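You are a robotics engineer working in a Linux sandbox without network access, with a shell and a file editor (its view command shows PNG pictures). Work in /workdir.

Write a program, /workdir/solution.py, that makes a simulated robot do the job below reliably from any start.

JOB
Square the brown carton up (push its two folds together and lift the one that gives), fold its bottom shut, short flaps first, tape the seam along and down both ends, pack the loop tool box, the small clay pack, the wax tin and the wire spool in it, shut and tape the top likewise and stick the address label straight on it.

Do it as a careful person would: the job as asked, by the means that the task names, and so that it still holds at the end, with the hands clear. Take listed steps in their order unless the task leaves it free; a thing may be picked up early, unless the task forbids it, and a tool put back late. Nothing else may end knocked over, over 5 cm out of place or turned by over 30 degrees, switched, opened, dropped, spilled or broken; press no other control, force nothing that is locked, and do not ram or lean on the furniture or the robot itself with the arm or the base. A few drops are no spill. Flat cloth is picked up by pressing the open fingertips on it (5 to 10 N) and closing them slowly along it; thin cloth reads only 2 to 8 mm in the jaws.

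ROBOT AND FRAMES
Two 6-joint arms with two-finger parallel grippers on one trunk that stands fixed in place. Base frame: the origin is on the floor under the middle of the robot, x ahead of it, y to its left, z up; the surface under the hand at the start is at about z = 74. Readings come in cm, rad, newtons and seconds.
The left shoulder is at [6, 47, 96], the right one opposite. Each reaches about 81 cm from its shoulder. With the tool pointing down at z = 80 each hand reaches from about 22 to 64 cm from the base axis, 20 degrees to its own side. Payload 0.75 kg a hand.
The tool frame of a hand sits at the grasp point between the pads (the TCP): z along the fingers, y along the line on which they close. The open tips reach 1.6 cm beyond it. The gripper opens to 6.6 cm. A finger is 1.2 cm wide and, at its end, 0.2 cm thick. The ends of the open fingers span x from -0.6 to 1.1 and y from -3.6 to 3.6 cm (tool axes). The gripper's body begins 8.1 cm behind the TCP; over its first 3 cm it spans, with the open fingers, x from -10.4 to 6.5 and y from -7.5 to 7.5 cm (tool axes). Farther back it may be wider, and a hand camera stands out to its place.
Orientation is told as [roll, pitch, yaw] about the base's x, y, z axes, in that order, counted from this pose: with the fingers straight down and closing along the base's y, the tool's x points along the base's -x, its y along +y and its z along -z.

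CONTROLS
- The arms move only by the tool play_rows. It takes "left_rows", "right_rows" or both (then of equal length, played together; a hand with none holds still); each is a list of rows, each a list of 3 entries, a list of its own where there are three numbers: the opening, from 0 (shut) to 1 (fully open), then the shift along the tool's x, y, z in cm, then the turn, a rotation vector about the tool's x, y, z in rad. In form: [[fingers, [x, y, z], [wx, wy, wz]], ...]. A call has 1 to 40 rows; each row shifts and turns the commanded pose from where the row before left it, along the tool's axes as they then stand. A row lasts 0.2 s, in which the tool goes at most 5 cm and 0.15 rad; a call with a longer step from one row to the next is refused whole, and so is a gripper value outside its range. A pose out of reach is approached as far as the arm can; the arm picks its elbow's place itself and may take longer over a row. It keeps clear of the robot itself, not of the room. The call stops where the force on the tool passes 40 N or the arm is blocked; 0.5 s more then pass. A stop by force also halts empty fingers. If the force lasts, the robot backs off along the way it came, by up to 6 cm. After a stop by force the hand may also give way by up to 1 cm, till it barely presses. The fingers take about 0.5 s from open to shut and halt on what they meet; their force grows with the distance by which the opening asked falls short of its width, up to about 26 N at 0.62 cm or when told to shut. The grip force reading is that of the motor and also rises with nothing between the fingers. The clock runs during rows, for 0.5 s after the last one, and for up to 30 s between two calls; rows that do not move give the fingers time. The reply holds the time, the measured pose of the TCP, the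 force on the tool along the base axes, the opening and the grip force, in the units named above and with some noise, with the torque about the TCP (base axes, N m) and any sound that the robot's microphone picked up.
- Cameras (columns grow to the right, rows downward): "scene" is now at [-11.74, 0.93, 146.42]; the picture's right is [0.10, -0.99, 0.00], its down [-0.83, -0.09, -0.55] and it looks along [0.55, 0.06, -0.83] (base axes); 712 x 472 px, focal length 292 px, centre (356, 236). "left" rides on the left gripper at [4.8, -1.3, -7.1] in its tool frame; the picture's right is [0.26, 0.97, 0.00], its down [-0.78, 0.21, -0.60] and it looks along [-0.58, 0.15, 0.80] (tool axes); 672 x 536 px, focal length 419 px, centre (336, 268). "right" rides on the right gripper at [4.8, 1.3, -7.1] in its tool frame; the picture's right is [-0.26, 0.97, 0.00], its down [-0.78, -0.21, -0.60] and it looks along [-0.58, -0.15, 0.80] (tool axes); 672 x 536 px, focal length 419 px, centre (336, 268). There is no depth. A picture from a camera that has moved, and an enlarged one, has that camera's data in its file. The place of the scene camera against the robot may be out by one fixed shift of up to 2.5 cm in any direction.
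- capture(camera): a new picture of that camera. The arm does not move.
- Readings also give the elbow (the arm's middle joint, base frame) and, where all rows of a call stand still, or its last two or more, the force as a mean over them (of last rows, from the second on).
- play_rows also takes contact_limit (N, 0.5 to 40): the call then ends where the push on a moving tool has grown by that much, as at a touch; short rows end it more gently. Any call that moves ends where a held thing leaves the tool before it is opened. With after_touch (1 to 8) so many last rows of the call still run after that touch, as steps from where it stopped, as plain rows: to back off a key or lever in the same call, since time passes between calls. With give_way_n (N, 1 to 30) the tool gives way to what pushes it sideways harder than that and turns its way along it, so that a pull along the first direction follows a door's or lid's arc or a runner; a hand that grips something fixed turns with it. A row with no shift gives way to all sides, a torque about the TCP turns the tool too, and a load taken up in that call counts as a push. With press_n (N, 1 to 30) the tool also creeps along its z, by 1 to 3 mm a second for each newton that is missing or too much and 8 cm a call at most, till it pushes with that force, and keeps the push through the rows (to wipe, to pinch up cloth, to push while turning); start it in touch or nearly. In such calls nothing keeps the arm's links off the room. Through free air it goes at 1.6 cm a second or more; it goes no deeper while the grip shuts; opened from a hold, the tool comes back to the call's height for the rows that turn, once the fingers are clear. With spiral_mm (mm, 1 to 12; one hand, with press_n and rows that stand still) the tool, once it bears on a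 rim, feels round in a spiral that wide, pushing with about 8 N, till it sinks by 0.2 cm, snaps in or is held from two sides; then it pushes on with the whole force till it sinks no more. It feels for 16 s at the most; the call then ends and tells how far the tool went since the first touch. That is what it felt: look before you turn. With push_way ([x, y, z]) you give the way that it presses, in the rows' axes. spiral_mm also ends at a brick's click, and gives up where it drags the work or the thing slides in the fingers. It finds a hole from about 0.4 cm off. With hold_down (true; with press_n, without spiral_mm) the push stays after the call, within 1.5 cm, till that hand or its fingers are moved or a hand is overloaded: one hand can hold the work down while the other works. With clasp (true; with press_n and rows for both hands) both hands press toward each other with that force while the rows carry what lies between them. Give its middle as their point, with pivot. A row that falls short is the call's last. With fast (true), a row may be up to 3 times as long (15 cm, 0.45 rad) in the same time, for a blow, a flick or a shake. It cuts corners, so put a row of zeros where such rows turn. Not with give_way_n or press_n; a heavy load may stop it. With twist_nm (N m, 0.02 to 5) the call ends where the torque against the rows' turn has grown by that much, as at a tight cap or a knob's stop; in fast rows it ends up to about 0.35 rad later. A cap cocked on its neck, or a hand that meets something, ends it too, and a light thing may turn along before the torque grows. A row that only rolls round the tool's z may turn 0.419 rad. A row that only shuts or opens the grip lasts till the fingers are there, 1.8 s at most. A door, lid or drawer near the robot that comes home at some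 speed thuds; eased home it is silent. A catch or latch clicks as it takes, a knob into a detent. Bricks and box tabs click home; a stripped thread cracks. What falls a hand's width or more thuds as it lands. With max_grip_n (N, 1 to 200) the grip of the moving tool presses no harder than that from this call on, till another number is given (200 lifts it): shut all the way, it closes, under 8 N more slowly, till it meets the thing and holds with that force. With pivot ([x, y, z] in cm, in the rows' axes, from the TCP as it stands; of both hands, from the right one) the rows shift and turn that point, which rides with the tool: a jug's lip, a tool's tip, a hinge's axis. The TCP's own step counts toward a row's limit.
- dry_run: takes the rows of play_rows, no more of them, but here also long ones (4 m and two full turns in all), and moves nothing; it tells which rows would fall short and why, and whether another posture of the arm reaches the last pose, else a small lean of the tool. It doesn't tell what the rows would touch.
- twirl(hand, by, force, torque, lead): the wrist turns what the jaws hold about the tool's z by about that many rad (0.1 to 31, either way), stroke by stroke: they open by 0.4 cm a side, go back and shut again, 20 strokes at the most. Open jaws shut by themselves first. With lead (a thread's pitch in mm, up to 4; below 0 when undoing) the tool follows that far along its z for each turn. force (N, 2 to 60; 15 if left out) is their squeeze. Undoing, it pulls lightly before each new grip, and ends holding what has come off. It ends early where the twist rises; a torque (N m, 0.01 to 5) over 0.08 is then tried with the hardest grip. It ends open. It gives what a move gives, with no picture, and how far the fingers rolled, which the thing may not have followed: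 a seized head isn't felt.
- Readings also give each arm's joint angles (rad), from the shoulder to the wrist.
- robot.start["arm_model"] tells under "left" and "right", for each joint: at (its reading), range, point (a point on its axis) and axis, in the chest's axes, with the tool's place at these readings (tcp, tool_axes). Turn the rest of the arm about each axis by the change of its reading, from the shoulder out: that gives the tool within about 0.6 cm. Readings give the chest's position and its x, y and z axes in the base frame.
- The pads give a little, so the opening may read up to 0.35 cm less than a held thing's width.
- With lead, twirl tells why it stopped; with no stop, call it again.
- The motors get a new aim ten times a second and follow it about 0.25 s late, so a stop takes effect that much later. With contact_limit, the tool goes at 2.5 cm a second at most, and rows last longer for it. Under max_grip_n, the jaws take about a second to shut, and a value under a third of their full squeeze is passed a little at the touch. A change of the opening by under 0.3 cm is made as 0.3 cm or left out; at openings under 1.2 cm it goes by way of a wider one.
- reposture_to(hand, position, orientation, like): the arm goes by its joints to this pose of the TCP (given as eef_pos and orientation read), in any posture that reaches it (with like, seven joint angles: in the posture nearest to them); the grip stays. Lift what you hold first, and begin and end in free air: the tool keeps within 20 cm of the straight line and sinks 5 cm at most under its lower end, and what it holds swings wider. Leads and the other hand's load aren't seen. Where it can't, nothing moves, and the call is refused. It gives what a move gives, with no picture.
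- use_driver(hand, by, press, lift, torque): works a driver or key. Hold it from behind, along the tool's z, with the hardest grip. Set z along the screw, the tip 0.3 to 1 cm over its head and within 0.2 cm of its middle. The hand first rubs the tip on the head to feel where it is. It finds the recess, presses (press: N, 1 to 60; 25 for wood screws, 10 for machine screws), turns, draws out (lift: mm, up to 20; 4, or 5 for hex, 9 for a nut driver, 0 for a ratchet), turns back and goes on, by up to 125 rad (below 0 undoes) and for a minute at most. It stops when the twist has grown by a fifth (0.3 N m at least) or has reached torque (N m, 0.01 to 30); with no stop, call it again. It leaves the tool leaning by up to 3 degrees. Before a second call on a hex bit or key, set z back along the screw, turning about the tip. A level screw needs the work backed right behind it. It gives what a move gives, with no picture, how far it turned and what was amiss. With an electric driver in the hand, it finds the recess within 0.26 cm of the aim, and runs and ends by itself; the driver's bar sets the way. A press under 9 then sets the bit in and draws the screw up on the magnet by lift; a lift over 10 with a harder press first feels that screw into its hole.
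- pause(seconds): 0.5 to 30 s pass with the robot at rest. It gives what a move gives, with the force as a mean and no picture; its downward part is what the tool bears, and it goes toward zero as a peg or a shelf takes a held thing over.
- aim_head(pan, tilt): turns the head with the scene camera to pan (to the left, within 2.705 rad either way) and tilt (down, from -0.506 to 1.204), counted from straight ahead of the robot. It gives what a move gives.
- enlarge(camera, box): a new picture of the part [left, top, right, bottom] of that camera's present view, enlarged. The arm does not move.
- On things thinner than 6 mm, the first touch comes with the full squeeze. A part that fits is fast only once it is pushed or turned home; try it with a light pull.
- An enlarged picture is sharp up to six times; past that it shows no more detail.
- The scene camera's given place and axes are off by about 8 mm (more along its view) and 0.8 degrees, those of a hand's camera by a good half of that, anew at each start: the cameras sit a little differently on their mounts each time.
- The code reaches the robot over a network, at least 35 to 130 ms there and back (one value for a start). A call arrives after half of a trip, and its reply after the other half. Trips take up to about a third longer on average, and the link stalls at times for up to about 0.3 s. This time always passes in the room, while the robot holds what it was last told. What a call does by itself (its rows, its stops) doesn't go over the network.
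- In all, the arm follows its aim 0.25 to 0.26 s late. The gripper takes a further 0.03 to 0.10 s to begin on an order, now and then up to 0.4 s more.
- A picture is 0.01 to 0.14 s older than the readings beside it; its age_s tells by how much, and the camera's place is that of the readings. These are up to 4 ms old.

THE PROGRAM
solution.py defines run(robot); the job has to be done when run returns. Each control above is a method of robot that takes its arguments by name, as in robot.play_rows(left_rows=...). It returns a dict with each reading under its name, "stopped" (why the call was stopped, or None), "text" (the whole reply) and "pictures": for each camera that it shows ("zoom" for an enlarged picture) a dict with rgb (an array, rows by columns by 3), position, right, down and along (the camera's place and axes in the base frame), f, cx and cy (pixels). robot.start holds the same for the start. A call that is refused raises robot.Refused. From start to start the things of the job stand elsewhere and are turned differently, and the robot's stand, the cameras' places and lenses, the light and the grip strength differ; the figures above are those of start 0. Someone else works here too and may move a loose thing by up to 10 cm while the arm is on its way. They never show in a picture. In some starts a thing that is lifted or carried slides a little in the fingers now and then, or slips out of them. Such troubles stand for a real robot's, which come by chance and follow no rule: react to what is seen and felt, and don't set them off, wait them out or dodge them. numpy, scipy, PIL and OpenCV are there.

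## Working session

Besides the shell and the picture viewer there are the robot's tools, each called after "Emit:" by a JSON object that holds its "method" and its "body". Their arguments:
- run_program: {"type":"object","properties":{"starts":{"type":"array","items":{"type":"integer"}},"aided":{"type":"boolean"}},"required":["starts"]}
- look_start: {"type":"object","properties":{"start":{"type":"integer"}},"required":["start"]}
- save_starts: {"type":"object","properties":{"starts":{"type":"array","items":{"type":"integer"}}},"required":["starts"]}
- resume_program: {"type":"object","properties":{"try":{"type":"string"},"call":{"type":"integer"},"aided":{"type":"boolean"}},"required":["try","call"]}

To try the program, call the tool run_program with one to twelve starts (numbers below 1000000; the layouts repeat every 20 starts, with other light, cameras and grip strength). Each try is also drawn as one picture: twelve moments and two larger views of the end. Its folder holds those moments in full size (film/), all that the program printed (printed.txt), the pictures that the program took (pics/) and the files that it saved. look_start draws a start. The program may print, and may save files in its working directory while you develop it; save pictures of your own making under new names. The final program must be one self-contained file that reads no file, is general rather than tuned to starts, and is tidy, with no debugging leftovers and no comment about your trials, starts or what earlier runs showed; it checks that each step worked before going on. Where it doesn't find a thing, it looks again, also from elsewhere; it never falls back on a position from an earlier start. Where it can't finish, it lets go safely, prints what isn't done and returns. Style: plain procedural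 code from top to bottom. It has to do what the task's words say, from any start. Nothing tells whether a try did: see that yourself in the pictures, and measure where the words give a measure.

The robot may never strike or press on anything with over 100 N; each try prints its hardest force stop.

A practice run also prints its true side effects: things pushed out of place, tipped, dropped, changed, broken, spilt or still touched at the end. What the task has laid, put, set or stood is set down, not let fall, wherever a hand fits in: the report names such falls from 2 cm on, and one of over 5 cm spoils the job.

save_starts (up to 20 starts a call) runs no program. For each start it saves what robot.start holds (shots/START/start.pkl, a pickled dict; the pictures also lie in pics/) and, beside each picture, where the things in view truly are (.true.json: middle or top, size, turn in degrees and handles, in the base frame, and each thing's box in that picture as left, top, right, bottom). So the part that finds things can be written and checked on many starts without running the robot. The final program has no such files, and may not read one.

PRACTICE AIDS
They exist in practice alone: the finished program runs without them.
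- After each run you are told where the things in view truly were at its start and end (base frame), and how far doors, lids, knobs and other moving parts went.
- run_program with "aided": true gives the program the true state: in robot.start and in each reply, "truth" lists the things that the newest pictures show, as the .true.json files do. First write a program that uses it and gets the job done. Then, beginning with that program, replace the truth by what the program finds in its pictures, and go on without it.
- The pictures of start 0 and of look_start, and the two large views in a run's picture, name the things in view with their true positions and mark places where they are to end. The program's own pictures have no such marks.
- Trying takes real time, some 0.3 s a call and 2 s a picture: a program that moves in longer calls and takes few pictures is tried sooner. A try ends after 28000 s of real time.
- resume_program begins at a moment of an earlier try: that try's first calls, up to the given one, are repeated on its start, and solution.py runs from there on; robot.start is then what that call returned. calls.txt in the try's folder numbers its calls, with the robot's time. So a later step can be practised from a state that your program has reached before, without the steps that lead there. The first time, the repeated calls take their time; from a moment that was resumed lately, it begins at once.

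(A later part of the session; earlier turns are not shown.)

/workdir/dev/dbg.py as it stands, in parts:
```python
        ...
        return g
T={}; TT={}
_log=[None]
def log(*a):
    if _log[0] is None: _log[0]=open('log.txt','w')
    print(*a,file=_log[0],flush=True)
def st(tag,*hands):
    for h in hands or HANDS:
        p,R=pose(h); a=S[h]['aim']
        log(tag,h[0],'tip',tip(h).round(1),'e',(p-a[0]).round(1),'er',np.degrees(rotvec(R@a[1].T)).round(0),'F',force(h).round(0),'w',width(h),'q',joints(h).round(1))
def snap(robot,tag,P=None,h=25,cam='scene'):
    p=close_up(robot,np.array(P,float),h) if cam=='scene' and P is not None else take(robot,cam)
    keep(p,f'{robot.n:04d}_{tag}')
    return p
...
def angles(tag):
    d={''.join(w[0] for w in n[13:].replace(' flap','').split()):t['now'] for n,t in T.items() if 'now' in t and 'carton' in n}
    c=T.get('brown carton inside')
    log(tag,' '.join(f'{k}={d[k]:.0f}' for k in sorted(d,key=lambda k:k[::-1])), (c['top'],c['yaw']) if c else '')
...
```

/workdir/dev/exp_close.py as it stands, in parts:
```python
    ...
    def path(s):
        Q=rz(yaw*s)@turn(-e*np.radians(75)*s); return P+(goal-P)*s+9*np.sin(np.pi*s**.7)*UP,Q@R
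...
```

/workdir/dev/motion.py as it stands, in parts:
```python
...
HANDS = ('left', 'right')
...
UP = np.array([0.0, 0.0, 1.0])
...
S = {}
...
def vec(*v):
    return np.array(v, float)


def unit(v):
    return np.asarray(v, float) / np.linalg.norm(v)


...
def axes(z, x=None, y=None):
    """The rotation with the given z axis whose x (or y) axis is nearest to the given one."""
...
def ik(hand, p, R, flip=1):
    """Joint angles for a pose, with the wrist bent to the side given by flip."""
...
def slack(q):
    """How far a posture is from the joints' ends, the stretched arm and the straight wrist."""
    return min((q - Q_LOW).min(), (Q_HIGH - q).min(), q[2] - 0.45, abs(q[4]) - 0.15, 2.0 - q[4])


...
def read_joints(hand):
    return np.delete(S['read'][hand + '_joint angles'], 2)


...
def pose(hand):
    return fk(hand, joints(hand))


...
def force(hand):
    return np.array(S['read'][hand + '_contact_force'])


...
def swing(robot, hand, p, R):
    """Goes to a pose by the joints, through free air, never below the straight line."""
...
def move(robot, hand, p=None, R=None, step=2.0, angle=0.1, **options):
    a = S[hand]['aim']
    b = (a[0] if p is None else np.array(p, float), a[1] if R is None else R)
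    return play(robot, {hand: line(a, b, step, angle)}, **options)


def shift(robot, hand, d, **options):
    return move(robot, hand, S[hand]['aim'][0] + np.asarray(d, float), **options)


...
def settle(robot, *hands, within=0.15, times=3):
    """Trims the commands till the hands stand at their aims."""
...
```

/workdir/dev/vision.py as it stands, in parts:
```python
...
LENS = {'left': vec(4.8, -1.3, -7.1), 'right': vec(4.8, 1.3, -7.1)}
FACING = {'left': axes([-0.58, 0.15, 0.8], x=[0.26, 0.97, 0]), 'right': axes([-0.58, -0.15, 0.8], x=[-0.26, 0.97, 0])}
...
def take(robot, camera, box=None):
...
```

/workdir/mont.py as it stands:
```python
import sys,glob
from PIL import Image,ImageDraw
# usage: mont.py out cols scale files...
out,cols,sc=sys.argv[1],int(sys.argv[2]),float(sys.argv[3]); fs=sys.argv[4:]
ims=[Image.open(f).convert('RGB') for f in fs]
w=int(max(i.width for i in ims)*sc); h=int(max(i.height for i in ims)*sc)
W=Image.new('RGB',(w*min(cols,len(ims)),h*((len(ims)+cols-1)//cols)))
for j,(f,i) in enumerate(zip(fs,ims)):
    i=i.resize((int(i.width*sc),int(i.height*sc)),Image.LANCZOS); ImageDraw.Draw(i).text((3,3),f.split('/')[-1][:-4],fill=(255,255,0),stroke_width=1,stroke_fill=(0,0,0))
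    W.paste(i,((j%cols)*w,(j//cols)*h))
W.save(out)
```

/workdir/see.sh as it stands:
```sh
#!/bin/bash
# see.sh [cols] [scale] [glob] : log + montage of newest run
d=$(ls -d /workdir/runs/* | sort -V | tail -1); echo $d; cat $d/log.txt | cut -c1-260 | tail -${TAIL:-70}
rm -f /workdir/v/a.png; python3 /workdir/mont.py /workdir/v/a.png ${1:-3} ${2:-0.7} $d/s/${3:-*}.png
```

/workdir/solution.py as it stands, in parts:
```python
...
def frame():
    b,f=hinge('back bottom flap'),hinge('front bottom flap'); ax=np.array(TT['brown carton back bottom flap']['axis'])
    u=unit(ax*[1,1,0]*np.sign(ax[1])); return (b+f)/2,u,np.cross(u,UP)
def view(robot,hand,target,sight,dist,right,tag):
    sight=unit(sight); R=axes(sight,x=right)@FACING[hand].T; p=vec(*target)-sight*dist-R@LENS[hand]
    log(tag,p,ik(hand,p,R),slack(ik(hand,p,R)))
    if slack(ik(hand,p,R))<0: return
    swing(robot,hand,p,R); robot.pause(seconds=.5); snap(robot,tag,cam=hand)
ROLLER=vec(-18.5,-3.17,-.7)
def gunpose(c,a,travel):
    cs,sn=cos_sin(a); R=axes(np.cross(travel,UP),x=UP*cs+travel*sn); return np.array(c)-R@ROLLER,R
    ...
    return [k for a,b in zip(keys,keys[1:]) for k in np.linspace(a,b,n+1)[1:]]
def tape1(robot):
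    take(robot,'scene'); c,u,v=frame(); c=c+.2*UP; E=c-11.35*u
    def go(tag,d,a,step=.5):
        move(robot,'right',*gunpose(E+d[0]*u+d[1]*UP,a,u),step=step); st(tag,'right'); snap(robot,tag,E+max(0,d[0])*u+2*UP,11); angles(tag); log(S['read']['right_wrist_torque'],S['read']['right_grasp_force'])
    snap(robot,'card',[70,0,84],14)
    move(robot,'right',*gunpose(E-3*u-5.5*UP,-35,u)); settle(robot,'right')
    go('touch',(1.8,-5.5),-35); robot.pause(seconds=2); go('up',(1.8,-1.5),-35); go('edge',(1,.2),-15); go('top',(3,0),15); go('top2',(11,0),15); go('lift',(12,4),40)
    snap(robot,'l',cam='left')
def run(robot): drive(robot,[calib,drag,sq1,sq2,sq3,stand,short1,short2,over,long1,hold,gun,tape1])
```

```bash
cd /workdir && cat dev/vision.py
```

```text
from motion import *

LENGTH, WIDTH, WALL, SHORT_WALL, FLAP, BOARD = 22.0, 15.0, 9.6, 8.8, 7.62, 0.35
LENS = {'left': vec(4.8, -1.3, -7.1), 'right': vec(4.8, 1.3, -7.1)}
FACING = {'left': axes([-0.58, 0.15, 0.8], x=[0.26, 0.97, 0]), 'right': axes([-0.58, -0.15, 0.8], x=[-0.26, 0.97, 0])}
PARK = {'left': vec(25, 55, 110), 'right': vec(25, -55, 110)}


# ---------------------------------------------------------------- pictures

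def camera_pose(camera, shot, offset=None, mount=None):
    """Where a camera truly was for a picture, given the errors of the joints and of its mount."""
    place, R = shot['position'], axes(shot['along'], x=shot['right'])
    mount = S[camera]['mount'] if mount is None else mount
    if camera == 'scene':
        return place + mount[:3], turn(mount[3:]) @ R
    offset = S[camera]['offset'] if offset is None else offset
    (p0, R0), (p1, R1) = shot['tool'], fk(camera, shot['joints'] + offset)
    return p1 + R1 @ (R0.T @ (place - p0) + mount[:3]), R1 @ turn(mount[3:]) @ R0.T @ R


def take(robot, camera, box=None):
    if box is None:
        shot = dict(note(robot.capture(camera=camera))['pictures'][camera])
    else:
        shot = dict(note(robot.enlarge(camera=camera, box=box))['pictures']['zoom'])
    if camera in HANDS:
        shot.update(tool=read_pose(camera), joints=read_joints(camera))
    shot['pose'] = camera_pose(camera, shot)
    return shot


def project(shot, points, at=None):
    place, R = shot['pose'] if at is None else at
    d = (np.asarray(points, float) - place) @ R
    return shot['f'] * d[..., :2] / d[..., 2:] + vec(shot['cx'], shot['cy'])


def close_up(robot, centre, radius):
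    """An enlarged picture of the scene camera round a point."""
    whole = S['overview']
    u, v = project(whole, centre)
    r = radius * whole['f'] / ((centre - whole['pose'][0]) @ whole['pose'][1][:, 2])
    rows, columns = whole['rgb'].shape[:2]
    box = np.clip([u - 1.5 * r, v - r, u + 1.5 * r, v + r], 0, [columns, rows, columns, rows])
    return take(robot, 'scene', [int(b) for b in box])


def plan_view(shot, z, centre, radius, scale):
    """The picture as if all lay at height z and was seen from above; rows run along x, columns along y."""
    steps = np.arange(-radius, radius, 1 / scale)
    x, y = np.meshgrid(centre[0] + steps, centre[1] + steps, indexing='ij')
    uv = project(shot, np.stack([x, y, np.full_like(x, z)], -1)).astype(np.float32) - 0.5
    return cv2.remap(shot['rgb'], uv[..., 0], uv[..., 1], cv2.INTER_LINEAR).astype(np.float32), x, y


def brownness(rgb):
    """High on card, near zero on the grey table and the black robot."""
    return (rgb[..., 0] - rgb[..., 2]) / (rgb.sum(-1) + 40)


def find_edges(shot, channel, points, along, inward, reach, at=None, least=0.06):
    """Seeks the step in a channel across each point of a model's edges: image points, normals, found."""
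    uv = project(shot, points, at)
    tangent = project(shot, points + 0.1 * along, at) - uv
    normal = tangent[:, ::-1] * vec(-1, 1) / np.linalg.norm(tangent, axis=1, keepdims=True)
    normal *= -np.sign(((project(shot, points + 0.1 * inward, at) - uv) * normal).sum(1, keepdims=True))
    steps = np.arange(-reach - 2, reach + 2.01, 0.25)
    probes = uv[:, None] + steps[None, :, None] * normal[:, None] - 0.5
    values = map_coordinates(channel, [probes[..., 1], probes[..., 0]], order=1, cval=np.nan)
    steps = steps[4:-4]
    fall = np.nan_to_num(values[:, :-8] - values[:, 8:]) * (1 - 0.3 * np.abs(steps) / reach)
    peak = fall.max(1, keepdims=True)
    near = np.clip(fall.argmax(1)[:, None] + np.arange(-4, 5), 0, len(steps) - 1)
    share = np.maximum(np.take_along_axis(fall, near, 1) - 0.5 * peak, 0) + 1e-9
    return uv + normal * ((steps[near] * share).sum(1) / share.sum(1))[:, None], normal, peak[:, 0] > least


def edge_points(edges, spacing=1.2):
    """Points, directions and inward directions along edges given as (from, to, inward)."""
    rows = []
    for a, b, inward in np.array(edges, float):
        count = max(2, int(np.linalg.norm(b - a) / spacing))
        rows += [(a + (b - a) * t, unit(b - a), inward) for t in np.arange(1, count + 1) / (count + 1)]
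    return np.array(rows).transpose(1, 0, 2)


# ---------------------------------------------------------------- the flat carton and the calibration

def flat_model(place):
    """The edges of the flaps that lie on top of the flat carton at (x, y, yaw) of its middle."""
    edges, half, slot = [], (LENGTH + WIDTH) / 2, 0.27
    for s in (1, -1):
        for a, b, root, za, zb in ((WIDTH - half + slot, half - slot, WALL / 2, 1.22, 1.22),
                                   (slot - half, WIDTH - half - slot, SHORT_WALL / 2, 0.71, 1.21)):
            near, far = s * root, s * (root + FLAP)
            edges += [((a, near, za), (a, far, za), (1, 0, 0)), ((b, near, zb), (b, far, zb), (-1, 0, 0)),
                      ((a, far, za), (b, far, zb), (0, -s, 0))]
    points, along, inward = edge_points(edges) @ rz(place[2]).T
    return points + vec(place[0], place[1], TABLE), along, inward


def spot_flat(shot, guess=(42, -15, -90), radius=45, turns=90):
    """The rough (x, y, yaw) of the flat carton in a picture, or None."""
    view, x, y = plan_view(shot, TABLE + 1, guess, radius, 2)
    seen = view.sum(-1) > 60
    if seen.sum() < 3000:
        return None
    brown = cv2.GaussianBlur(brownness(view), (0, 0), 1)
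    score = (seen * np.clip((brown - np.percentile(brown[seen], 15) - 0.08) / 0.03, -1, 1)).astype(np.float32)
    u, v = np.meshgrid(*[np.arange(-26, 26.1, 0.5)] * 2, indexing='ij')
    best = (0, None)
    for yaw in guess[2] + np.arange(-turns, turns, 2):
        c, s = cos_sin(yaw)
        out = np.maximum(np.abs(c * u + s * v) - (LENGTH + WIDTH) / 2, np.abs(c * v - s * u) - WALL / 2 - FLAP)
        shape = ((out < 0) * 1.0 - (out >= 0) * (out < 3)).astype(np.float32)
        match = cv2.filter2D(score, -1, shape, borderType=cv2.BORDER_CONSTANT)
        k = np.unravel_index(match.argmax(), match.shape)
        if match[k] > best[0]:
            best = (match[k], vec(x[k], y[k], yaw))
    return best[1] if best[0] > 2000 else None


def redness(shot):
    return (shot['rgb'][..., 0].astype(np.float32) - shot['rgb'][..., 2]) / 300


def flat_sighting(shot, rough):
    """Matches the flat carton's edges in a picture from a camera whose place is only roughly known."""
    rough = spot_flat(shot, rough, 32, 14)
    if rough is None:
        return None
    model, (place, R), x = flat_model(rough), shot['pose'], np.zeros(6)
    for reach in (16, 10, 6, 4, 3, 3):
        uv, normal, found = find_edges(shot, redness(shot), *model, reach, (place + x[:3], turn(x[3:] / 30) @ R))

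        def misfit(x):
            return ((project(shot, model[0], (place + x[:3], turn(x[3:] / 30) @ R)) - uv) * normal).sum(1)
        x = least_squares(lambda x: np.r_[misfit(x)[found], x * (1 if reach > 8 else 0.1)], x, loss='cauchy', f_scale=max(0.3, reach / 8)).x
    found &= np.abs(misfit(x)) < 1
    return (uv, normal, found) if found.sum() > 60 else None


def viewpoints(hand, centre, count):
    """Reachable poses from which a hand's camera sees a point, with the wrist in many postures."""
    dice, pool = np.random.default_rng(0), []
    for _ in range(1500):
        sight = unit([dice.uniform(-0.6, 0.8), dice.uniform(-0.3, 1.2) * SIGN[hand], -1])
        R = axes(sight, x=[0.3, 1, 0.1]) @ rz(dice.uniform(0, 360)) @ rx(-9) @ FACING[hand].T
        p = centre - sight * dice.uniform(32, 42) - R @ LENS[hand]
        q = ik(hand, p, R)
        if p[2] > TABLE + 20 and 22 < p[0] < 52 and slack(q) > 0.15 and q[4] < 1.7 and abs(q[3]) < 1.6 and abs(q[5]) < 2.5:
            pool.append((q, p, R))
    chosen = pool[:1]
    while len(chosen) < count:
        chosen.append(max(pool, key=lambda a: min(np.linalg.norm((a[0] - b[0]) * vec(2, 2, 1, 1, 2, 1)) for b in chosen)))
    return [(p, R) for _, p, R in sorted(chosen, key=lambda a: a[0][5])]


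def gather_views(robot, rough):
    centre = vec(rough[0], rough[1], TABLE + 1)
    views = [('scene', close_up(robot, centre, 21))]
    for hand in HANDS:
        for p, R in viewpoints(hand, centre, 9):
            try:
                swing(robot, hand, p, R)
            except robot.Refused:
                continue
            note(robot.pause(seconds=0.5))
            views.append((hand, take(robot, hand)))
        swing(robot, hand, PARK[hand], DOWN)
    return views


def fit_errors(views, rough):
    """The errors of the joints and cameras, and the flat carton's place, that best explain the views."""
    def unpack(y):
        errors = {'scene': dict(mount=np.r_[1.5 * y[24:27], np.radians(0.6) * y[27:30]])}
        for hand, z in zip(HANDS, (y[:12], y[12:24])):
            errors[hand] = dict(offset=np.radians([0.7, 0.4, 0.4, 3, 3, 3]) * z[:6],
                                mount=np.r_[FACING[hand] @ (vec(0.3, 0.3, 0.8) * z[6:9]), np.radians(0.3) * z[9:]])
        return errors, rough + vec(3, 3, 5) * y[30:]

    def distances(y):
        errors, place = unpack(y)
        points = flat_model(place)[0]
        return [((project(shot, points, camera_pose(camera, shot, **errors[camera])) - seen[0]) * seen[1]).sum(1)[seen[2]]
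                if seen else np.zeros(0) for (camera, shot), seen in zip(views, sightings)]

    def misfit(y, scale):
        d = np.concatenate(distances(y))
        return np.r_[y, np.sign(d) * scale * np.sqrt(np.log1p((d / scale) ** 2)) / 5]

    sightings, y = [flat_sighting(shot, rough) for _, shot in views], np.zeros(33)
    for scale in (40, 8, 3):
        y = least_squares(misfit, y, args=(scale,), ftol=1e-4).x
    for reach in (8, 4):
        errors, place = unpack(y)
        sightings = [find_edges(shot, redness(shot), *flat_model(place), reach, camera_pose(camera, shot, **errors[camera]))
                     for camera, shot in views]
        y = least_squares(misfit, y, args=(reach / 3,), ftol=1e-4).x
    matched = [camera for (camera, _), d in zip(views, distances(y)) if (np.abs(d) < 2.5).sum() > 50]
    S['fit'] = [np.median(np.abs(d)).round(1) if len(d) else None for d in distances(y)]
    return (*unpack(y), 'scene' in matched and min(matched.count(hand) for hand in HANDS) >= 5)


def calibrate(robot):
    """Finds the errors of both arms and all three cameras from views of the flat carton; gives its place."""
    S['scene'] = dict(mount=np.zeros(6))
    for hand in HANDS:
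        swing(robot, hand, PARK[hand], DOWN)
    note(robot.aim_head(pan=-0.05, tilt=0.85))
    for _ in range(3):
        S['overview'] = take(robot, 'scene')
        rough = spot_flat(S['overview'])
        if rough is None:
            continue
        errors, place, good = fit_errors(gather_views(robot, rough), rough)
        if good:
            for camera in errors:
                S[camera].update(errors[camera])
            S['overview']['pose'] = camera_pose('scene', S['overview'])
            for hand in HANDS:
                swing(robot, hand, PARK[hand], DOWN)
            return place
    raise Failure('the flat carton was not found')
```

```bash
cd /workdir && ls runs/049_start6 runs/049_start6/s && cat runs/049_start6/log.txt | cut -c1-250 && cat runs/049_start6/printed.txt | head -30; python3 mont.py v/a.png 3 0.7 runs/049_start6/s/*.png
```

```text
runs/049_start6:
calls.txt
ck_tape1.pkl
film
film.png
log.txt
pics
printed.txt
s
solution.py

runs/049_start6/s:
0265_card.pkl
0265_card.png
0271_touch.pkl
0271_touch.png
0274_up.pkl
0274_up.png
0276_edge.pkl
0276_edge.png
0278_top.pkl
0278_top.png
0280_top2.pkl
0280_top2.png
0282_lift.pkl
0282_lift.png
0283_l.pkl
0283_l.png
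touch r tip [ 39.9 -35.2  99.7] e [-0.  -0.6  0.3] er [-2. -0. -1.] F [-3. -9. -1.] w 2.3 q [ 0.7 -0.1  2.8 -2.4  1.2  0.3]
touch bb=90 fb=90 lb=90 rb=92 lt=0 bw=90 lw=90 rw=90 ([35.6, -11.6, 90.6], -86.0)
[-0.67, 0.17, 0.15] 30.0
  [273] TEXT ['heard: rip']
up r tip [ 39.8 -34.9 103.3] e [-0.1 -0.2 -0.2] er [-2. -0. -1.] F [  1.  -4. -11.] w 2.31 q [ 0.7 -0.3  2.7 -2.3  1.1  0.1]
up bb=90 fb=90 lb=90 rb=92 ft=1 lt=0 bw=90 lw=90 ([35.6, -11.4, 90.7], -86.0)
[-0.71, -0.23, -0.06] 30.0
edge r tip [ 39.5 -29.4 109. ] e [-0.2  0.5  0. ] er [-2. -1.  1.] F [ 2. -2. -8.] w 2.3 q [ 0.9 -0.3  2.5 -2.1  1.  -0.6]
edge bb=90 fb=90 lb=90 rb=92 ft=1 lt=0 bw=90 lw=90 ([35.6, -11.6, 90.6], -86.0)
[-0.19, 0.05, 0.11] 29.7
  [277] TEXT ['heard: rip']
top r tip [ 38.7 -17.7 111.3] e [-0.4  0.5  0.9] er [-1. -2.  2.] F [-2. -6. -4.] w 2.18 q [ 1.2 -0.1  2.2 -1.9  1.2 -1.2]
top bb=90 fb=90 lb=90 rb=92 ft=1 lt=0 bw=90 lw=90 ([35.6, -11.5, 90.6], -86.0)
[0.14, -0.01, 0.09] 30.1
top2 r tip [ 38.2  -9.7 111.5] e [-0.5  0.5  1.1] er [-1. -2.  2.] F [-1. -6. -5.] w 2.18 q [ 1.3  0.2  1.9 -1.8  1.3 -1.3]
top2 bb=90 fb=90 lb=90 rb=92 ft=1 lt=0 bw=90 lw=90 ([35.6, -11.5, 90.6], -86.0)
[0.17, 0.01, 0.15] 29.9
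  [281] TEXT ['heard: snap']
lift r tip [ 37.6  -1.  113.3] e [-0.6  0.4  1.5] er [-1. -3.  2.] F [-1. -8. -4.] w 2.18 q [ 1.3  0.4  1.5 -1.7  1.3 -1.9]
lift bb=90 fb=90 lb=90 rb=92 ft=1 lt=0 bw=90 lw=90 ([35.6, -11.5, 90.6], -86.0)
[0.26, -0.01, 0.18] 30.5
== done tape1 call 283 t 418.6
```

View /workdir/v/a.png

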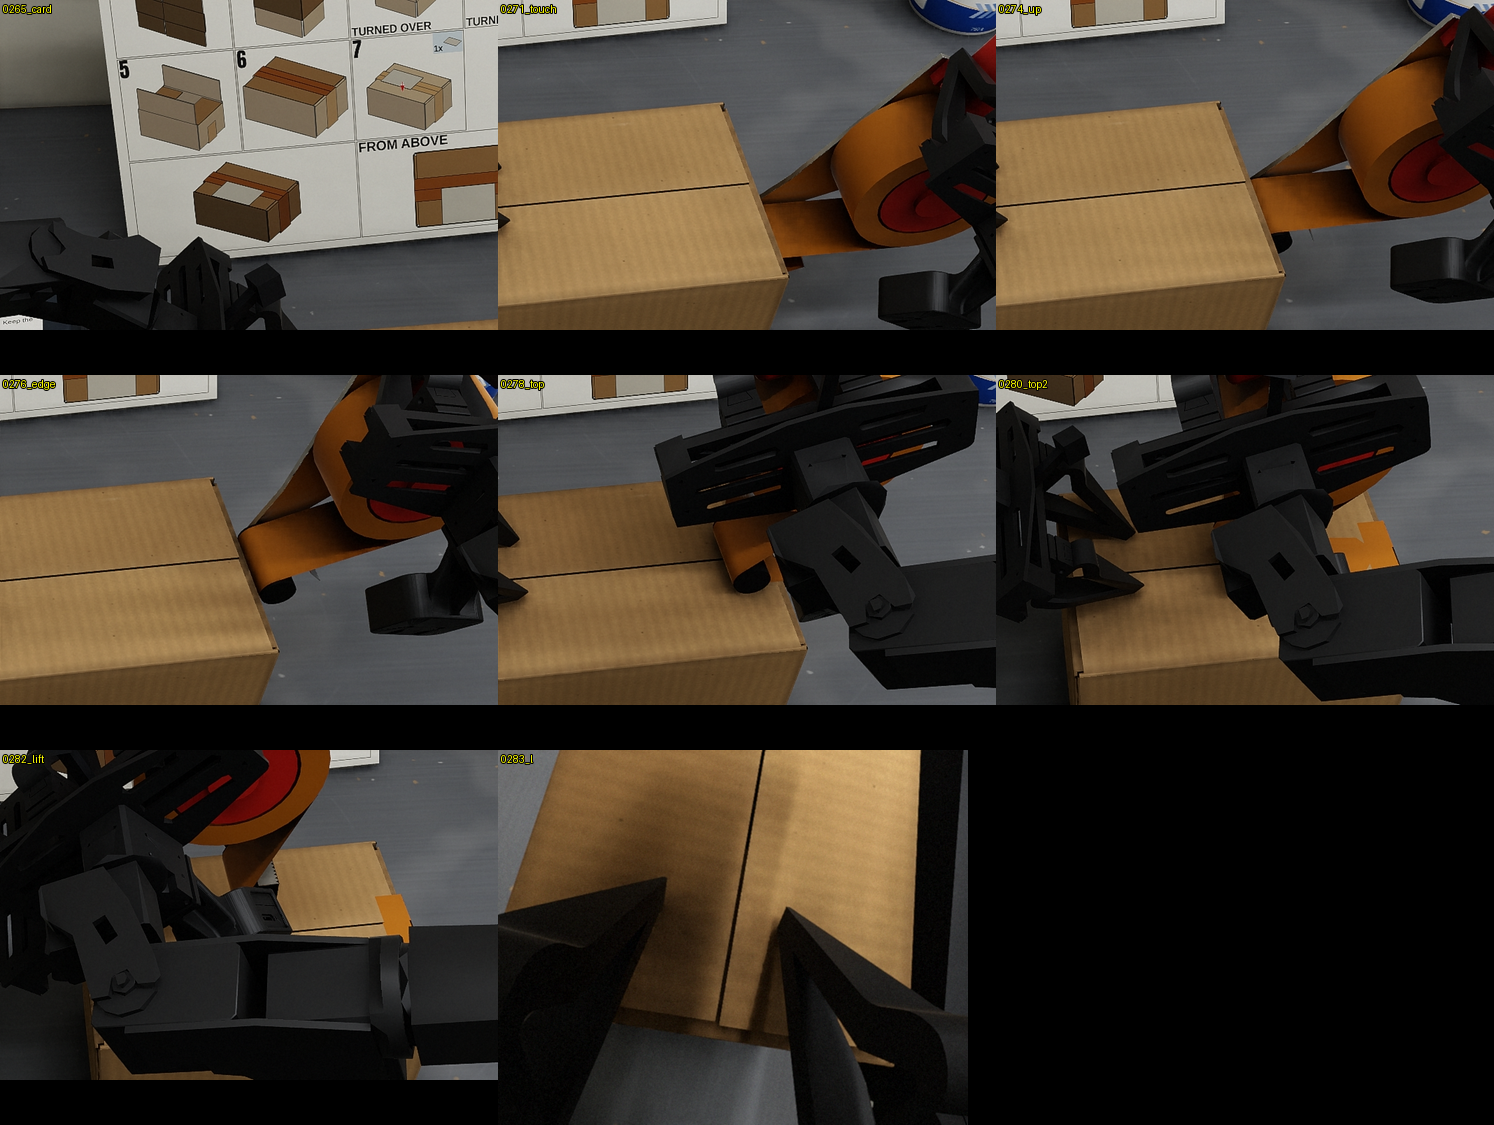

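```bash
cd /workdir && python3 - <<'E'
s=open('solution.py').read()
a=s.index('def tape1'); b=s.index('def run')
s=s[:a]+'''def tape1(robot):
    take(robot,'scene'); c,u,v=frame(); c=c+.2*UP; E=c-11.35*u
    def go(tag,d,a,step=.5,pic=True):
        move(robot,'right',*gunpose(E+d[0]*u+d[1]*UP,a,u),step=step); st(tag,'right')
        p,R=pose('right'); r=p+R@ROLLER-E; log('   roller',round(r@u,1),round(r@v,1),round(r[2],1),S['read']['right_wrist_torque'],S['read']['right_grasp_force']); angles(tag)
        if pic: snap(robot,tag,c+2*UP,14)
    move(robot,'right',*gunpose(E-3*u-5.5*UP,-35,u)); settle(robot,'right')
    go('touch',(1.8,-5.5),-35,pic=0); go('up',(1.8,-1.5),-35,pic=0); go('edge',(1.5,-1),-15,pic=0); go('top',(3,-1.5),15); go('top2',(7,-1.5),15);  go('top3',(12,-1.5),15)
    snap(robot,'l',cam='left')
    shift(robot,'left',4*UP+8*u); snap(robot,'l2',cam='left'); angles('free')
    swing(robot,'left',vec(30,30,110),DOWN)
    go('top4',(21,-1.5),25)
def tape2(robot): pass
'''+s[b:].replace('tape1]','tape1,tape2]')
open('solution.py','w').write(s)
E
cat resume.txt
```

```text
048_start6 gun
```

Emit:
{"method": "resume_program", "body": {"try": "048_start6", "call": 263, "aided": true}}

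```text
start 6: the program ran to its end; ended at 424 s after 20 calls; force stops 0; side effects: kit gun is still touched; picture: runs/050_start6/film.png
truly, at the start (base frame, cm): brown carton middle [43.0, -10.7, 74.2], turned -80.0 degrees; loop tool box middle [42.2, 18.3, 75.2], turned 100.0 degrees; brown carton inside top [38.9, -11.4, 81.8], turned -80.0 degrees; small clay pack middle [31.9, 14.1, 75.6], turned -54.0 degrees; wax tin middle [39.5, 36.2, 75.3], turned -137.0 degrees; wire spool middle [30.4, 30.6, 75.7], turned 36.0 degrees; address label middle [55.0, 20.1, 81.5], turned -83.0 degrees; brown carton left bottom flap middle [34.3, -8.7, 74.8], turned to 0.0 degrees (shut 90.0, open 0.0); lid middle [41.0, 47.5, 84.6], turned -90.0 degrees; brown carton front bottom flap middle [34.5, -12.2, 74.2], turned to 0.0 degrees (shut 90.0, open 0.0); brown carton left wall middle [42.4, -7.2, 74.8], turned to 2.0 degrees (shut 90.0, open 0.0); brown carton left top flap middle [50.5, -5.8, 74.8], turned to 0.0 degrees (shut 90.0, open 0.0); brown carton front top flap middle [51.5, -9.2, 74.2], turned to 0.0 degrees (shut 90.0, open 0.0); shellac tub middle [41.0, 47.5, 79.4], turned -90.0 degrees; brown carton back bottom flap middle [37.1, -27.0, 75.1], turned to 0.0 degrees (shut 90.0, open 0.0); brown carton back wall middle [45.6, -25.5, 75.1], turned to 178.0 degrees (shut 90.0, open 0.0)
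truly, at the end (base frame, cm): brown carton middle [27.9, -11.9, 86.4], turned -86.0 degrees; loop tool box middle [42.2, 18.4, 75.2], turned 100.0 degrees; brown carton inside top [35.6, -11.4, 90.6], turned -86.0 degrees; small clay pack middle [32.0, 16.1, 75.6], turned -51.0 degrees; wax tin middle [39.5, 36.2, 75.3], turned -137.0 degrees; wire spool middle [30.4, 30.6, 75.7], turned 36.0 degrees; address label middle [55.0, 20.1, 81.5], turned -83.0 degrees; red tape gun middle [35.0, -0.4, 107.4], turned -85.0 degrees; brown carton left bottom flap middle [35.1, -4.1, 90.8], turned to 90.0 degrees (shut 90.0, open 0.0); brown carton left wall middle [34.9, -0.3, 86.4], turned to 89.0 degrees (shut 90.0, open 0.0); brown carton back bottom flap middle [39.5, -11.3, 91.2], turned to 90.3 degrees (shut 90.0, open 0.0); brown carton front bottom flap middle [31.8, -11.6, 91.2], turned to 90.3 degrees (shut 90.0, open 0.0); brown carton back wall middle [43.3, -11.1, 86.4], turned to 91.0 degrees (shut 90.0, open 0.0); brown carton right bottom flap middle [36.2, -18.8, 90.7], turned to 91.5 degrees (shut 90.0, open 0.0); brown carton left top flap middle [34.9, -0.3, 78.2], turned to 0.3 degrees (shut 90.0, open 0.0); lid middle [41.0, 47.5, 84.6], turned -90.0 degrees
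truly, parts that move: brown carton left bottom flap turns from 90 (shut) to 0 (open) degrees: 0 at the start, 0 to 90 on the way, 90 at the end; brown carton front bottom flap turns from 90 (shut) to 0 (open) degrees: 0 at the start, 0 to 90.3 on the way, 90.3 at the end; brown carton left wall turns from 90 (shut) to 0 (open) degrees: 2 at the start, 2 to 89.5 on the way, 89 at the end; brown carton left top flap turns from 90 (shut) to 0 (open) degrees: 0 at the start, 0 to 0.3 on the way, 0.3 at the end; brown carton front top flap turns from 90 (shut) to 0 (open) degrees: 0 at the start, 0 to 1.1 on the way, 1.1 at the end; brown carton back bottom flap turns from 90 (shut) to 0 (open) degrees: 0 at the start, 0 to 90.3 on the way, 90.3 at the end; brown carton back wall turns from 90 (shut) to 0 (open) degrees: 178 at the start, 90.5 to 178 on the way, 91 at the end; brown carton right bottom flap turns from 90 (shut) to 0 (open) degrees: 91.7 at the start, 91.5 to 91.7 on the way, 91.5 at the end
```

```bash
cd /workdir && ./see.sh 3 0.7
```

```text
/workdir/runs/050_start6
touch r tip [ 39.9 -35.2 100. ] e [ 0.  -0.5  0.5] er [-2. -1. -1.] F [-2. -9. -0.] w 2.35 q [ 0.7 -0.1  2.8 -2.4  1.2  0.3]
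   roller 0.9 0.3 -5.4 [-0.75, 0.12, 0.11] 30.3
touch bb=90 fb=90 lb=90 rb=92 lt=0 bw=90 lw=90 rw=90 ([35.6, -11.9, 90.6], -86.0)
  [270] TEXT ['heard: rip']
up r tip [ 39.9 -34.5 103.7] e [-0.   0.1  0.2] er [-2. -0.  0.] F [ -0.  -3. -11.] w 2.35 q [ 0.7 -0.3  2.7 -2.3  1.1  0.1]
   roller 1.4 0.0 -1.8 [-0.74, -0.19, -0.04] 30.0
up bb=90 fb=90 lb=90 rb=92 ft=1 lt=0 bw=90 lw=90 ([35.6, -11.5, 90.9], -86.0)
edge r tip [ 39.5 -29.  108.2] e [-0.2  0.4  0.5] er [-2. -1.  1.] F [ 1. -2. -9.] w 2.35 q [ 0.9 -0.3  2.5 -2.1  1.1 -0.5]
   roller 1.3 -0.1 -0.7 [-0.24, -0.05, 0.04] 30.2
edge bb=90 fb=90 lb=90 rb=92 ft=1 lt=0 bw=90 lw=90 ([35.6, -11.9, 90.6], -86.0)
  [272] TEXT ['heard: rip']
top r tip [ 38.9 -17.9 110.3] e [-0.2  0.3  1.4] er [-3. -3.  2.] F [-2. -8. -3.] w 2.35 q [ 1.2 -0.   2.2 -1.9  1.2 -1.2]
   roller 2.4 0.7 0.0 [-0.4, 0.04, 0.14] 30.1
top bb=90 fb=90 lb=90 rb=92 ft=1 lt=0 bw=91 lw=89 ([35.6, -11.4, 90.6], -86.0)
  [274] TEXT ['heard: rip, rip']
top2 r tip [ 38.6 -13.7 111. ] e [-0.2  0.5  2.1] er [-2. -4.  2.] F [-1. -6.  2.] w 2.3 q [ 1.2  0.1  2.1 -1.9  1.2 -1.2]
   roller 6.9 1.0 0.7 [-0.21, 0.21, 0.13] 30.4
top2 bb=90 fb=90 lb=90 rb=92 ft=1 lt=0 bw=91 lw=89 ([35.6, -11.4, 90.6], -86.0)
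  [276] TEXT ['heard: rip, rip']
top3 r tip [ 38.3  -8.8 111.3] e [-0.3  0.4  2.4] er [-1. -4.  2.] F [-1. -7.  2.] w 2.19 q [ 1.3  0.2  1.9 -1.8  1.3 -1.3]
   roller 11.9 0.9 0.9 [-0.15, 0.07, 0.17] 30.3
top3 bb=90 fb=90 lb=90 rb=92 ft=1 lt=0 bw=91 lw=89 ([35.6, -11.4, 90.6], -86.0)
free bb=90 fb=90 lb=90 rb=92 ft=1 lt=0 bw=91 lw=89 ([35.6, -11.4, 90.6], -86.0)
  [282] TEXT ['heard: rip, rip']
top4 r tip [ 37.7   3.4 110.8] e [-0.3  0.4  2.4] er [-1. -3.  2.] F [-1. -9. -2.] w 2.18 q [ 1.4  0.6  1.3 -1.7  1.3 -1.7]
   roller 21.1 1.0 1.0 [0.09, -0.08, 0.05] 29.8
top4 bb=90 fb=90 lb=90 rb=92 lt=0 bw=91 lw=89 ([35.6, -11.4, 90.6], -86.0)
== done tape1 call 283 t 424.1
== done tape2 call 283 t 424.1
```

View /workdir/v/a.png

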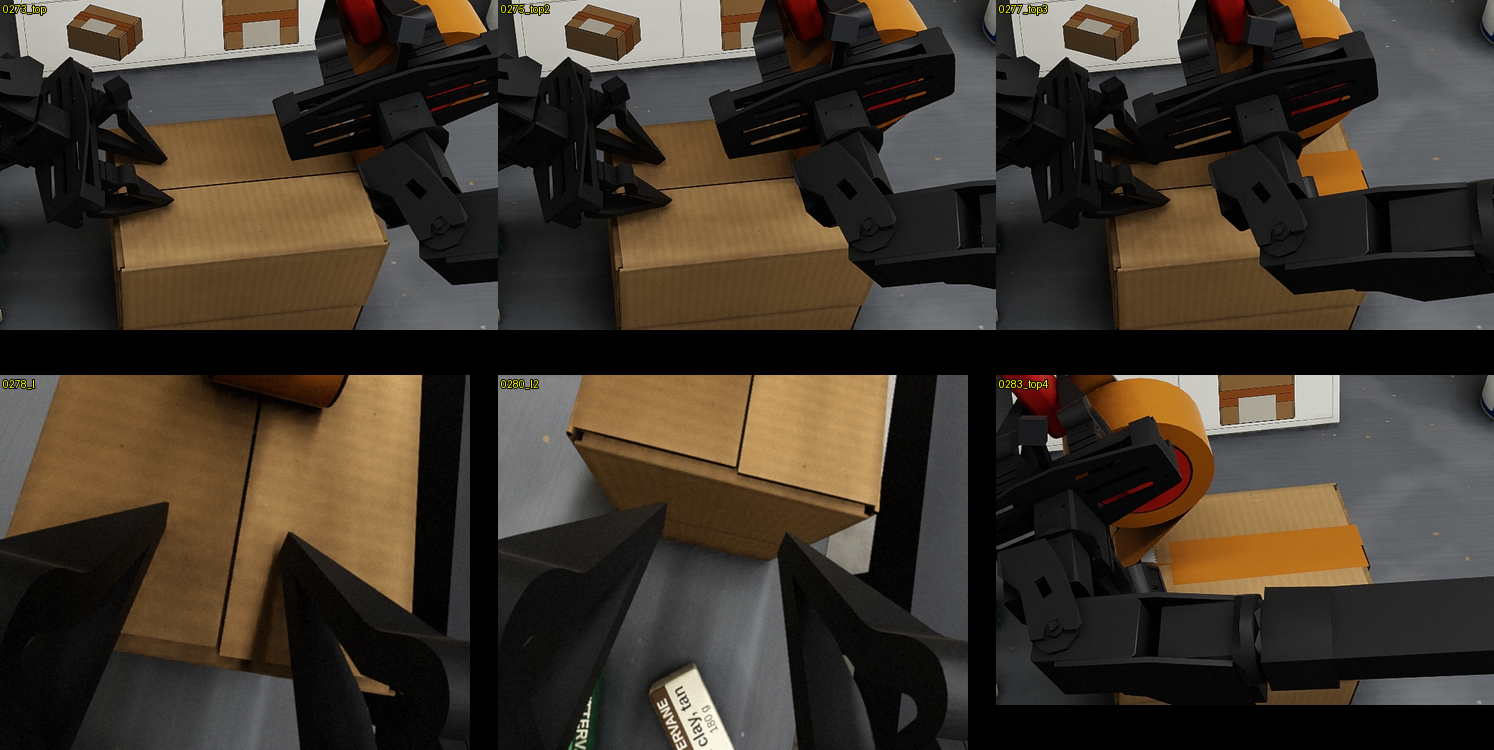

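```bash
cd /workdir
python3 - <<'E'
s=open('dev/dbg.py').read()
s=s.replace("def st(tag,*hands):\n    for h in hands or HANDS:\n","def st(tag,*hands):\n    for h in hands or HANDS:\n        REC.append((tag,h,S[h]['sent'],read_joints(h),force(h),np.array(S['read'][h+'_wrist_torque']),S[h]['way'].copy())); pickle.dump(REC,open('rec.pkl','wb'))\n")
s=s.replace("T={}; TT={}","T={}; TT={}; REC=[]")
open('dev/dbg.py','w').write(s)
s=open('solution.py').read()
a=s.index('def tape1'); b=s.index('def run')
s=s[:a]+'''def go(robot,tag,d,a,step=.5,pic=None):
    c,u,v=S['fr']; E=c-11.35*u
    move(robot,'right',*gunpose(E+d[0]*u+d[1]*UP,a,u),step=step); st(tag,'right')
    p,R=pose('right'); r=p+R@ROLLER-E; log('   roller',round(r@u,1),round(r@v,1),round(r[2],1),S['read']['right_wrist_torque'],S['read']['right_grasp_force'])
    if pic: snap(robot,tag,c+2*UP,14,cam=pic); angles(tag)
def tape1(robot):
    take(robot,'scene'); c,u,v=frame(); c=c+.2*UP; E=c-11.35*u; S['fr']=c,u,v
    move(robot,'right',*gunpose(E-3*u-5.5*UP,-35,u)); settle(robot,'right')
    go(robot,'touch',(1.8,-5.5),-35); go(robot,'up',(1.8,-1.5),-35); go(robot,'edge',(1.5,-1),-15); go(robot,'top',(3,-2.5),15); go(robot,'top3',(10,-3),15)
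    shift(robot,'left',4*UP+8*u)
    view(robot,'left',c+11*u-2*UP,-.75*u-.7*v-.25*UP,24,-v,'l0')
    go(robot,'top4',(21,-3),25,pic='left')
def tape2(robot):
    go(robot,'out0',(22,0),35,pic='left');go(robot,'out',(27,0),35,pic='left'); go(robot,'down',(25,-5),50,pic='left'); go(robot,'press',(22,-5),50,pic='left'); go(robot,'back',(22,-5),25,pic='left'); go(robot,'away',(27,-3),25,pic='left')
'''+s[b:]
open('solution.py','w').write(s)
E
python3 - <<'E'
import sys; sys.path.insert(0,'/workdir/dev')
from vision import *
c=vec(36.6,-11.3,91.4);u=vec(-.07,1,0);v=np.cross(u,UP)
for s,d in (((-.75,-.7,-.25),24),((-.9,-.5,-.3),30),((-1,-.3,-.1),30),((-1,.3,-.1),30),((-1,0,0),30),((-1,-.4,0),28)):
  for r in (1,-1):
    sight=unit(s[0]*u+s[1]*v+s[2]*UP); R=axes(sight,x=-r*v)@FACING['left'].T; p=c+11*u-2*UP-sight*d-R@LENS['left']; print(s,r,p.round(),ik('left',p,R).round(1),round(slack(ik('left',p,R)),2))
E
```

```text
(-0.75, -0.7, -0.25) 1 [45. 11. 93.] [0.4 1.1 1.2 1.8 1.9 0.9] 0.07
(-0.75, -0.7, -0.25) -1 [45. 11. 93.] [ 0.5  0.8  0.8  0.7  1.7 -1.9] 0.28
(-0.9, -0.5, -0.3) 1 [44. 18. 96.] [0.2 0.8 1.6 1.7 1.9 0.7] 0.1
(-0.9, -0.5, -0.3) -1 [45. 18. 95.] [ 0.4  0.5  1.3  0.6  1.5 -1.9] 0.53
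(-1, -0.3, -0.1) 1 [40. 20. 92.] [0.3 0.9 1.8 1.8 2.1 0.2] -0.05
(-1, -0.3, -0.1) -1 [41. 20. 91.] [ 0.3  0.3  1.9  1.   1.1 -2.3] 0.8
(-1, 0.3, -0.1) 1 [28. 20. 92.] [ 0.6  0.9  2.5  2.4  2.3 -0.5] -0.29
(-1, 0.3, -0.1) -1 [28. 20. 91.] [ 0.7 -0.2  2.6  1.6  0.4 -2.3] 0.21
(-1, 0, 0) 1 [34. 21. 90.] [ 0.4  1.   2.1  2.   2.2 -0.2] -0.2
(-1, 0, 0) -1 [34. 21. 89.] [ 0.4  0.2  2.3  1.4  0.8 -2.5] 0.52
(-1, -0.4, 0) 1 [42. 18. 90.] [0.3 1.1 1.6 1.9 2.1 0.3] -0.13
(-1, -0.4, 0) -1 [42. 18. 89.] [ 0.3  0.5  1.8  1.   1.2 -2.4] 0.66
```

View /workdir/runs/050_start6/film.png

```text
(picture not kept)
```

```bash
cd /workdir && sed -i "s/view(robot,'left',c+11\*u-2\*UP,-.75\*u-.7\*v-.25\*UP,24,-v,'l0')/view(robot,'left',c+12*u-1*UP,-.85*u-.55*v-.2*UP,29,v,'l0')/" solution.py && grep -n "view(robot,'left'" solution.py
```

```text
64:    view(robot,'left',c+12*u-1*UP,-.85*u-.55*v-.2*UP,29,v,'l0')
```

Emit:
{"method": "resume_program", "body": {"try": "048_start6", "call": 263, "aided": true}}

```text
start 6: the program ran to its end; ended at 445 s after 28 calls; force stops 0; side effects: kit carton back bottom is still touched; kit gun is still touched; kit carton front bottom is still touched; picture: runs/051_start6/film.png
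truly, at the start (base frame, cm): brown carton middle [43.0, -10.7, 74.2], turned -80.0 degrees; loop tool box middle [42.2, 18.3, 75.2], turned 100.0 degrees; brown carton inside top [38.9, -11.4, 81.8], turned -80.0 degrees; small clay pack middle [31.9, 14.1, 75.6], turned -54.0 degrees; wax tin middle [39.5, 36.2, 75.3], turned -137.0 degrees; wire spool middle [30.4, 30.6, 75.7], turned 36.0 degrees; address label middle [55.0, 20.1, 81.5], turned -83.0 degrees; brown carton left bottom flap middle [34.3, -8.7, 74.8], turned to 0.0 degrees (shut 90.0, open 0.0); lid middle [41.0, 47.5, 84.6], turned -90.0 degrees; brown carton front bottom flap middle [34.5, -12.2, 74.2], turned to 0.0 degrees (shut 90.0, open 0.0); brown carton left wall middle [42.4, -7.2, 74.8], turned to 2.0 degrees (shut 90.0, open 0.0); brown carton left top flap middle [50.5, -5.8, 74.8], turned to 0.0 degrees (shut 90.0, open 0.0); brown carton front top flap middle [51.5, -9.2, 74.2], turned to 0.0 degrees (shut 90.0, open 0.0); shellac tub middle [41.0, 47.5, 79.4], turned -90.0 degrees; brown carton back bottom flap middle [37.1, -27.0, 75.1], turned to 0.0 degrees (shut 90.0, open 0.0); brown carton back wall middle [45.6, -25.5, 75.1], turned to 178.0 degrees (shut 90.0, open 0.0)
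truly, at the end (base frame, cm): brown carton middle [37.3, 22.1, 86.4], turned 178.0 degrees; small clay pack middle [35.7, 26.1, 75.6], turned -9.0 degrees; wax tin middle [39.5, 36.2, 75.3], turned -137.0 degrees; wire spool middle [30.3, 31.1, 75.7], turned 38.0 degrees; brown carton back bottom flap middle [37.3, 9.5, 93.9], turned to 46.1 degrees (shut 90.0, open 0.0); brown carton left bottom flap middle [44.6, 14.0, 90.9], turned to 88.4 degrees (shut 90.0, open 0.0); red tape gun middle [35.8, 5.1, 105.0], turned -63.0 degrees; brown carton front bottom flap middle [37.1, 18.5, 92.6], turned to 69.1 degrees (shut 90.0, open 0.0); brown carton back wall middle [37.2, 6.7, 86.4], turned to 88.1 degrees (shut 90.0, open 0.0); brown carton right bottom flap middle [29.9, 14.8, 90.7], turned to 91.3 degrees (shut 90.0, open 0.0); brown carton right wall middle [26.1, 14.8, 86.4], turned to 91.9 degrees (shut 90.0, open 0.0); brown carton back top flap middle [37.2, 6.7, 77.8], turned to 0.1 degrees (shut 90.0, open 0.0); brown carton front top flap middle [37.3, 22.0, 77.8], turned to 1.3 degrees (shut 90.0, open 0.0); brown carton right top flap middle [26.1, 14.8, 78.2], turned to 0.4 degrees (shut 90.0, open 0.0); label feeder middle [57.8, 20.4, 77.7], turned -83.0 degrees; lid middle [41.0, 47.5, 84.6], turned -90.0 degrees
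truly, parts that move: brown carton left bottom flap turns from 90 (shut) to 0 (open) degrees: 0 at the start, 0 to 90.2 on the way, 88.4 at the end; brown carton front bottom flap turns from 90 (shut) to 0 (open) degrees: 0 at the start, 0 to 90.3 on the way, 69.1 at the end; brown carton left wall turns from 90 (shut) to 0 (open) degrees: 2 at the start, 2 to 92.4 on the way, 91.9 at the end; brown carton left top flap turns from 90 (shut) to 0 (open) degrees: 0 at the start, 0 to 4.7 on the way, 1.5 at the end; brown carton front top flap turns from 90 (shut) to 0 (open) degrees: 0 at the start, 0 to 1.3 on the way, 1.3 at the end; brown carton back bottom flap turns from 90 (shut) to 0 (open) degrees: 0 at the start, 0 to 90.3 on the way, 46.1 at the end; brown carton back wall turns from 90 (shut) to 0 (open) degrees: 178 at the start, 87.6 to 178 on the way, 88.1 at the end; brown carton right bottom flap turns from 90 (shut) to 0 (open) degrees: 91.7 at the start, 91.3 to 91.7 on the way, 91.3 at the end
```

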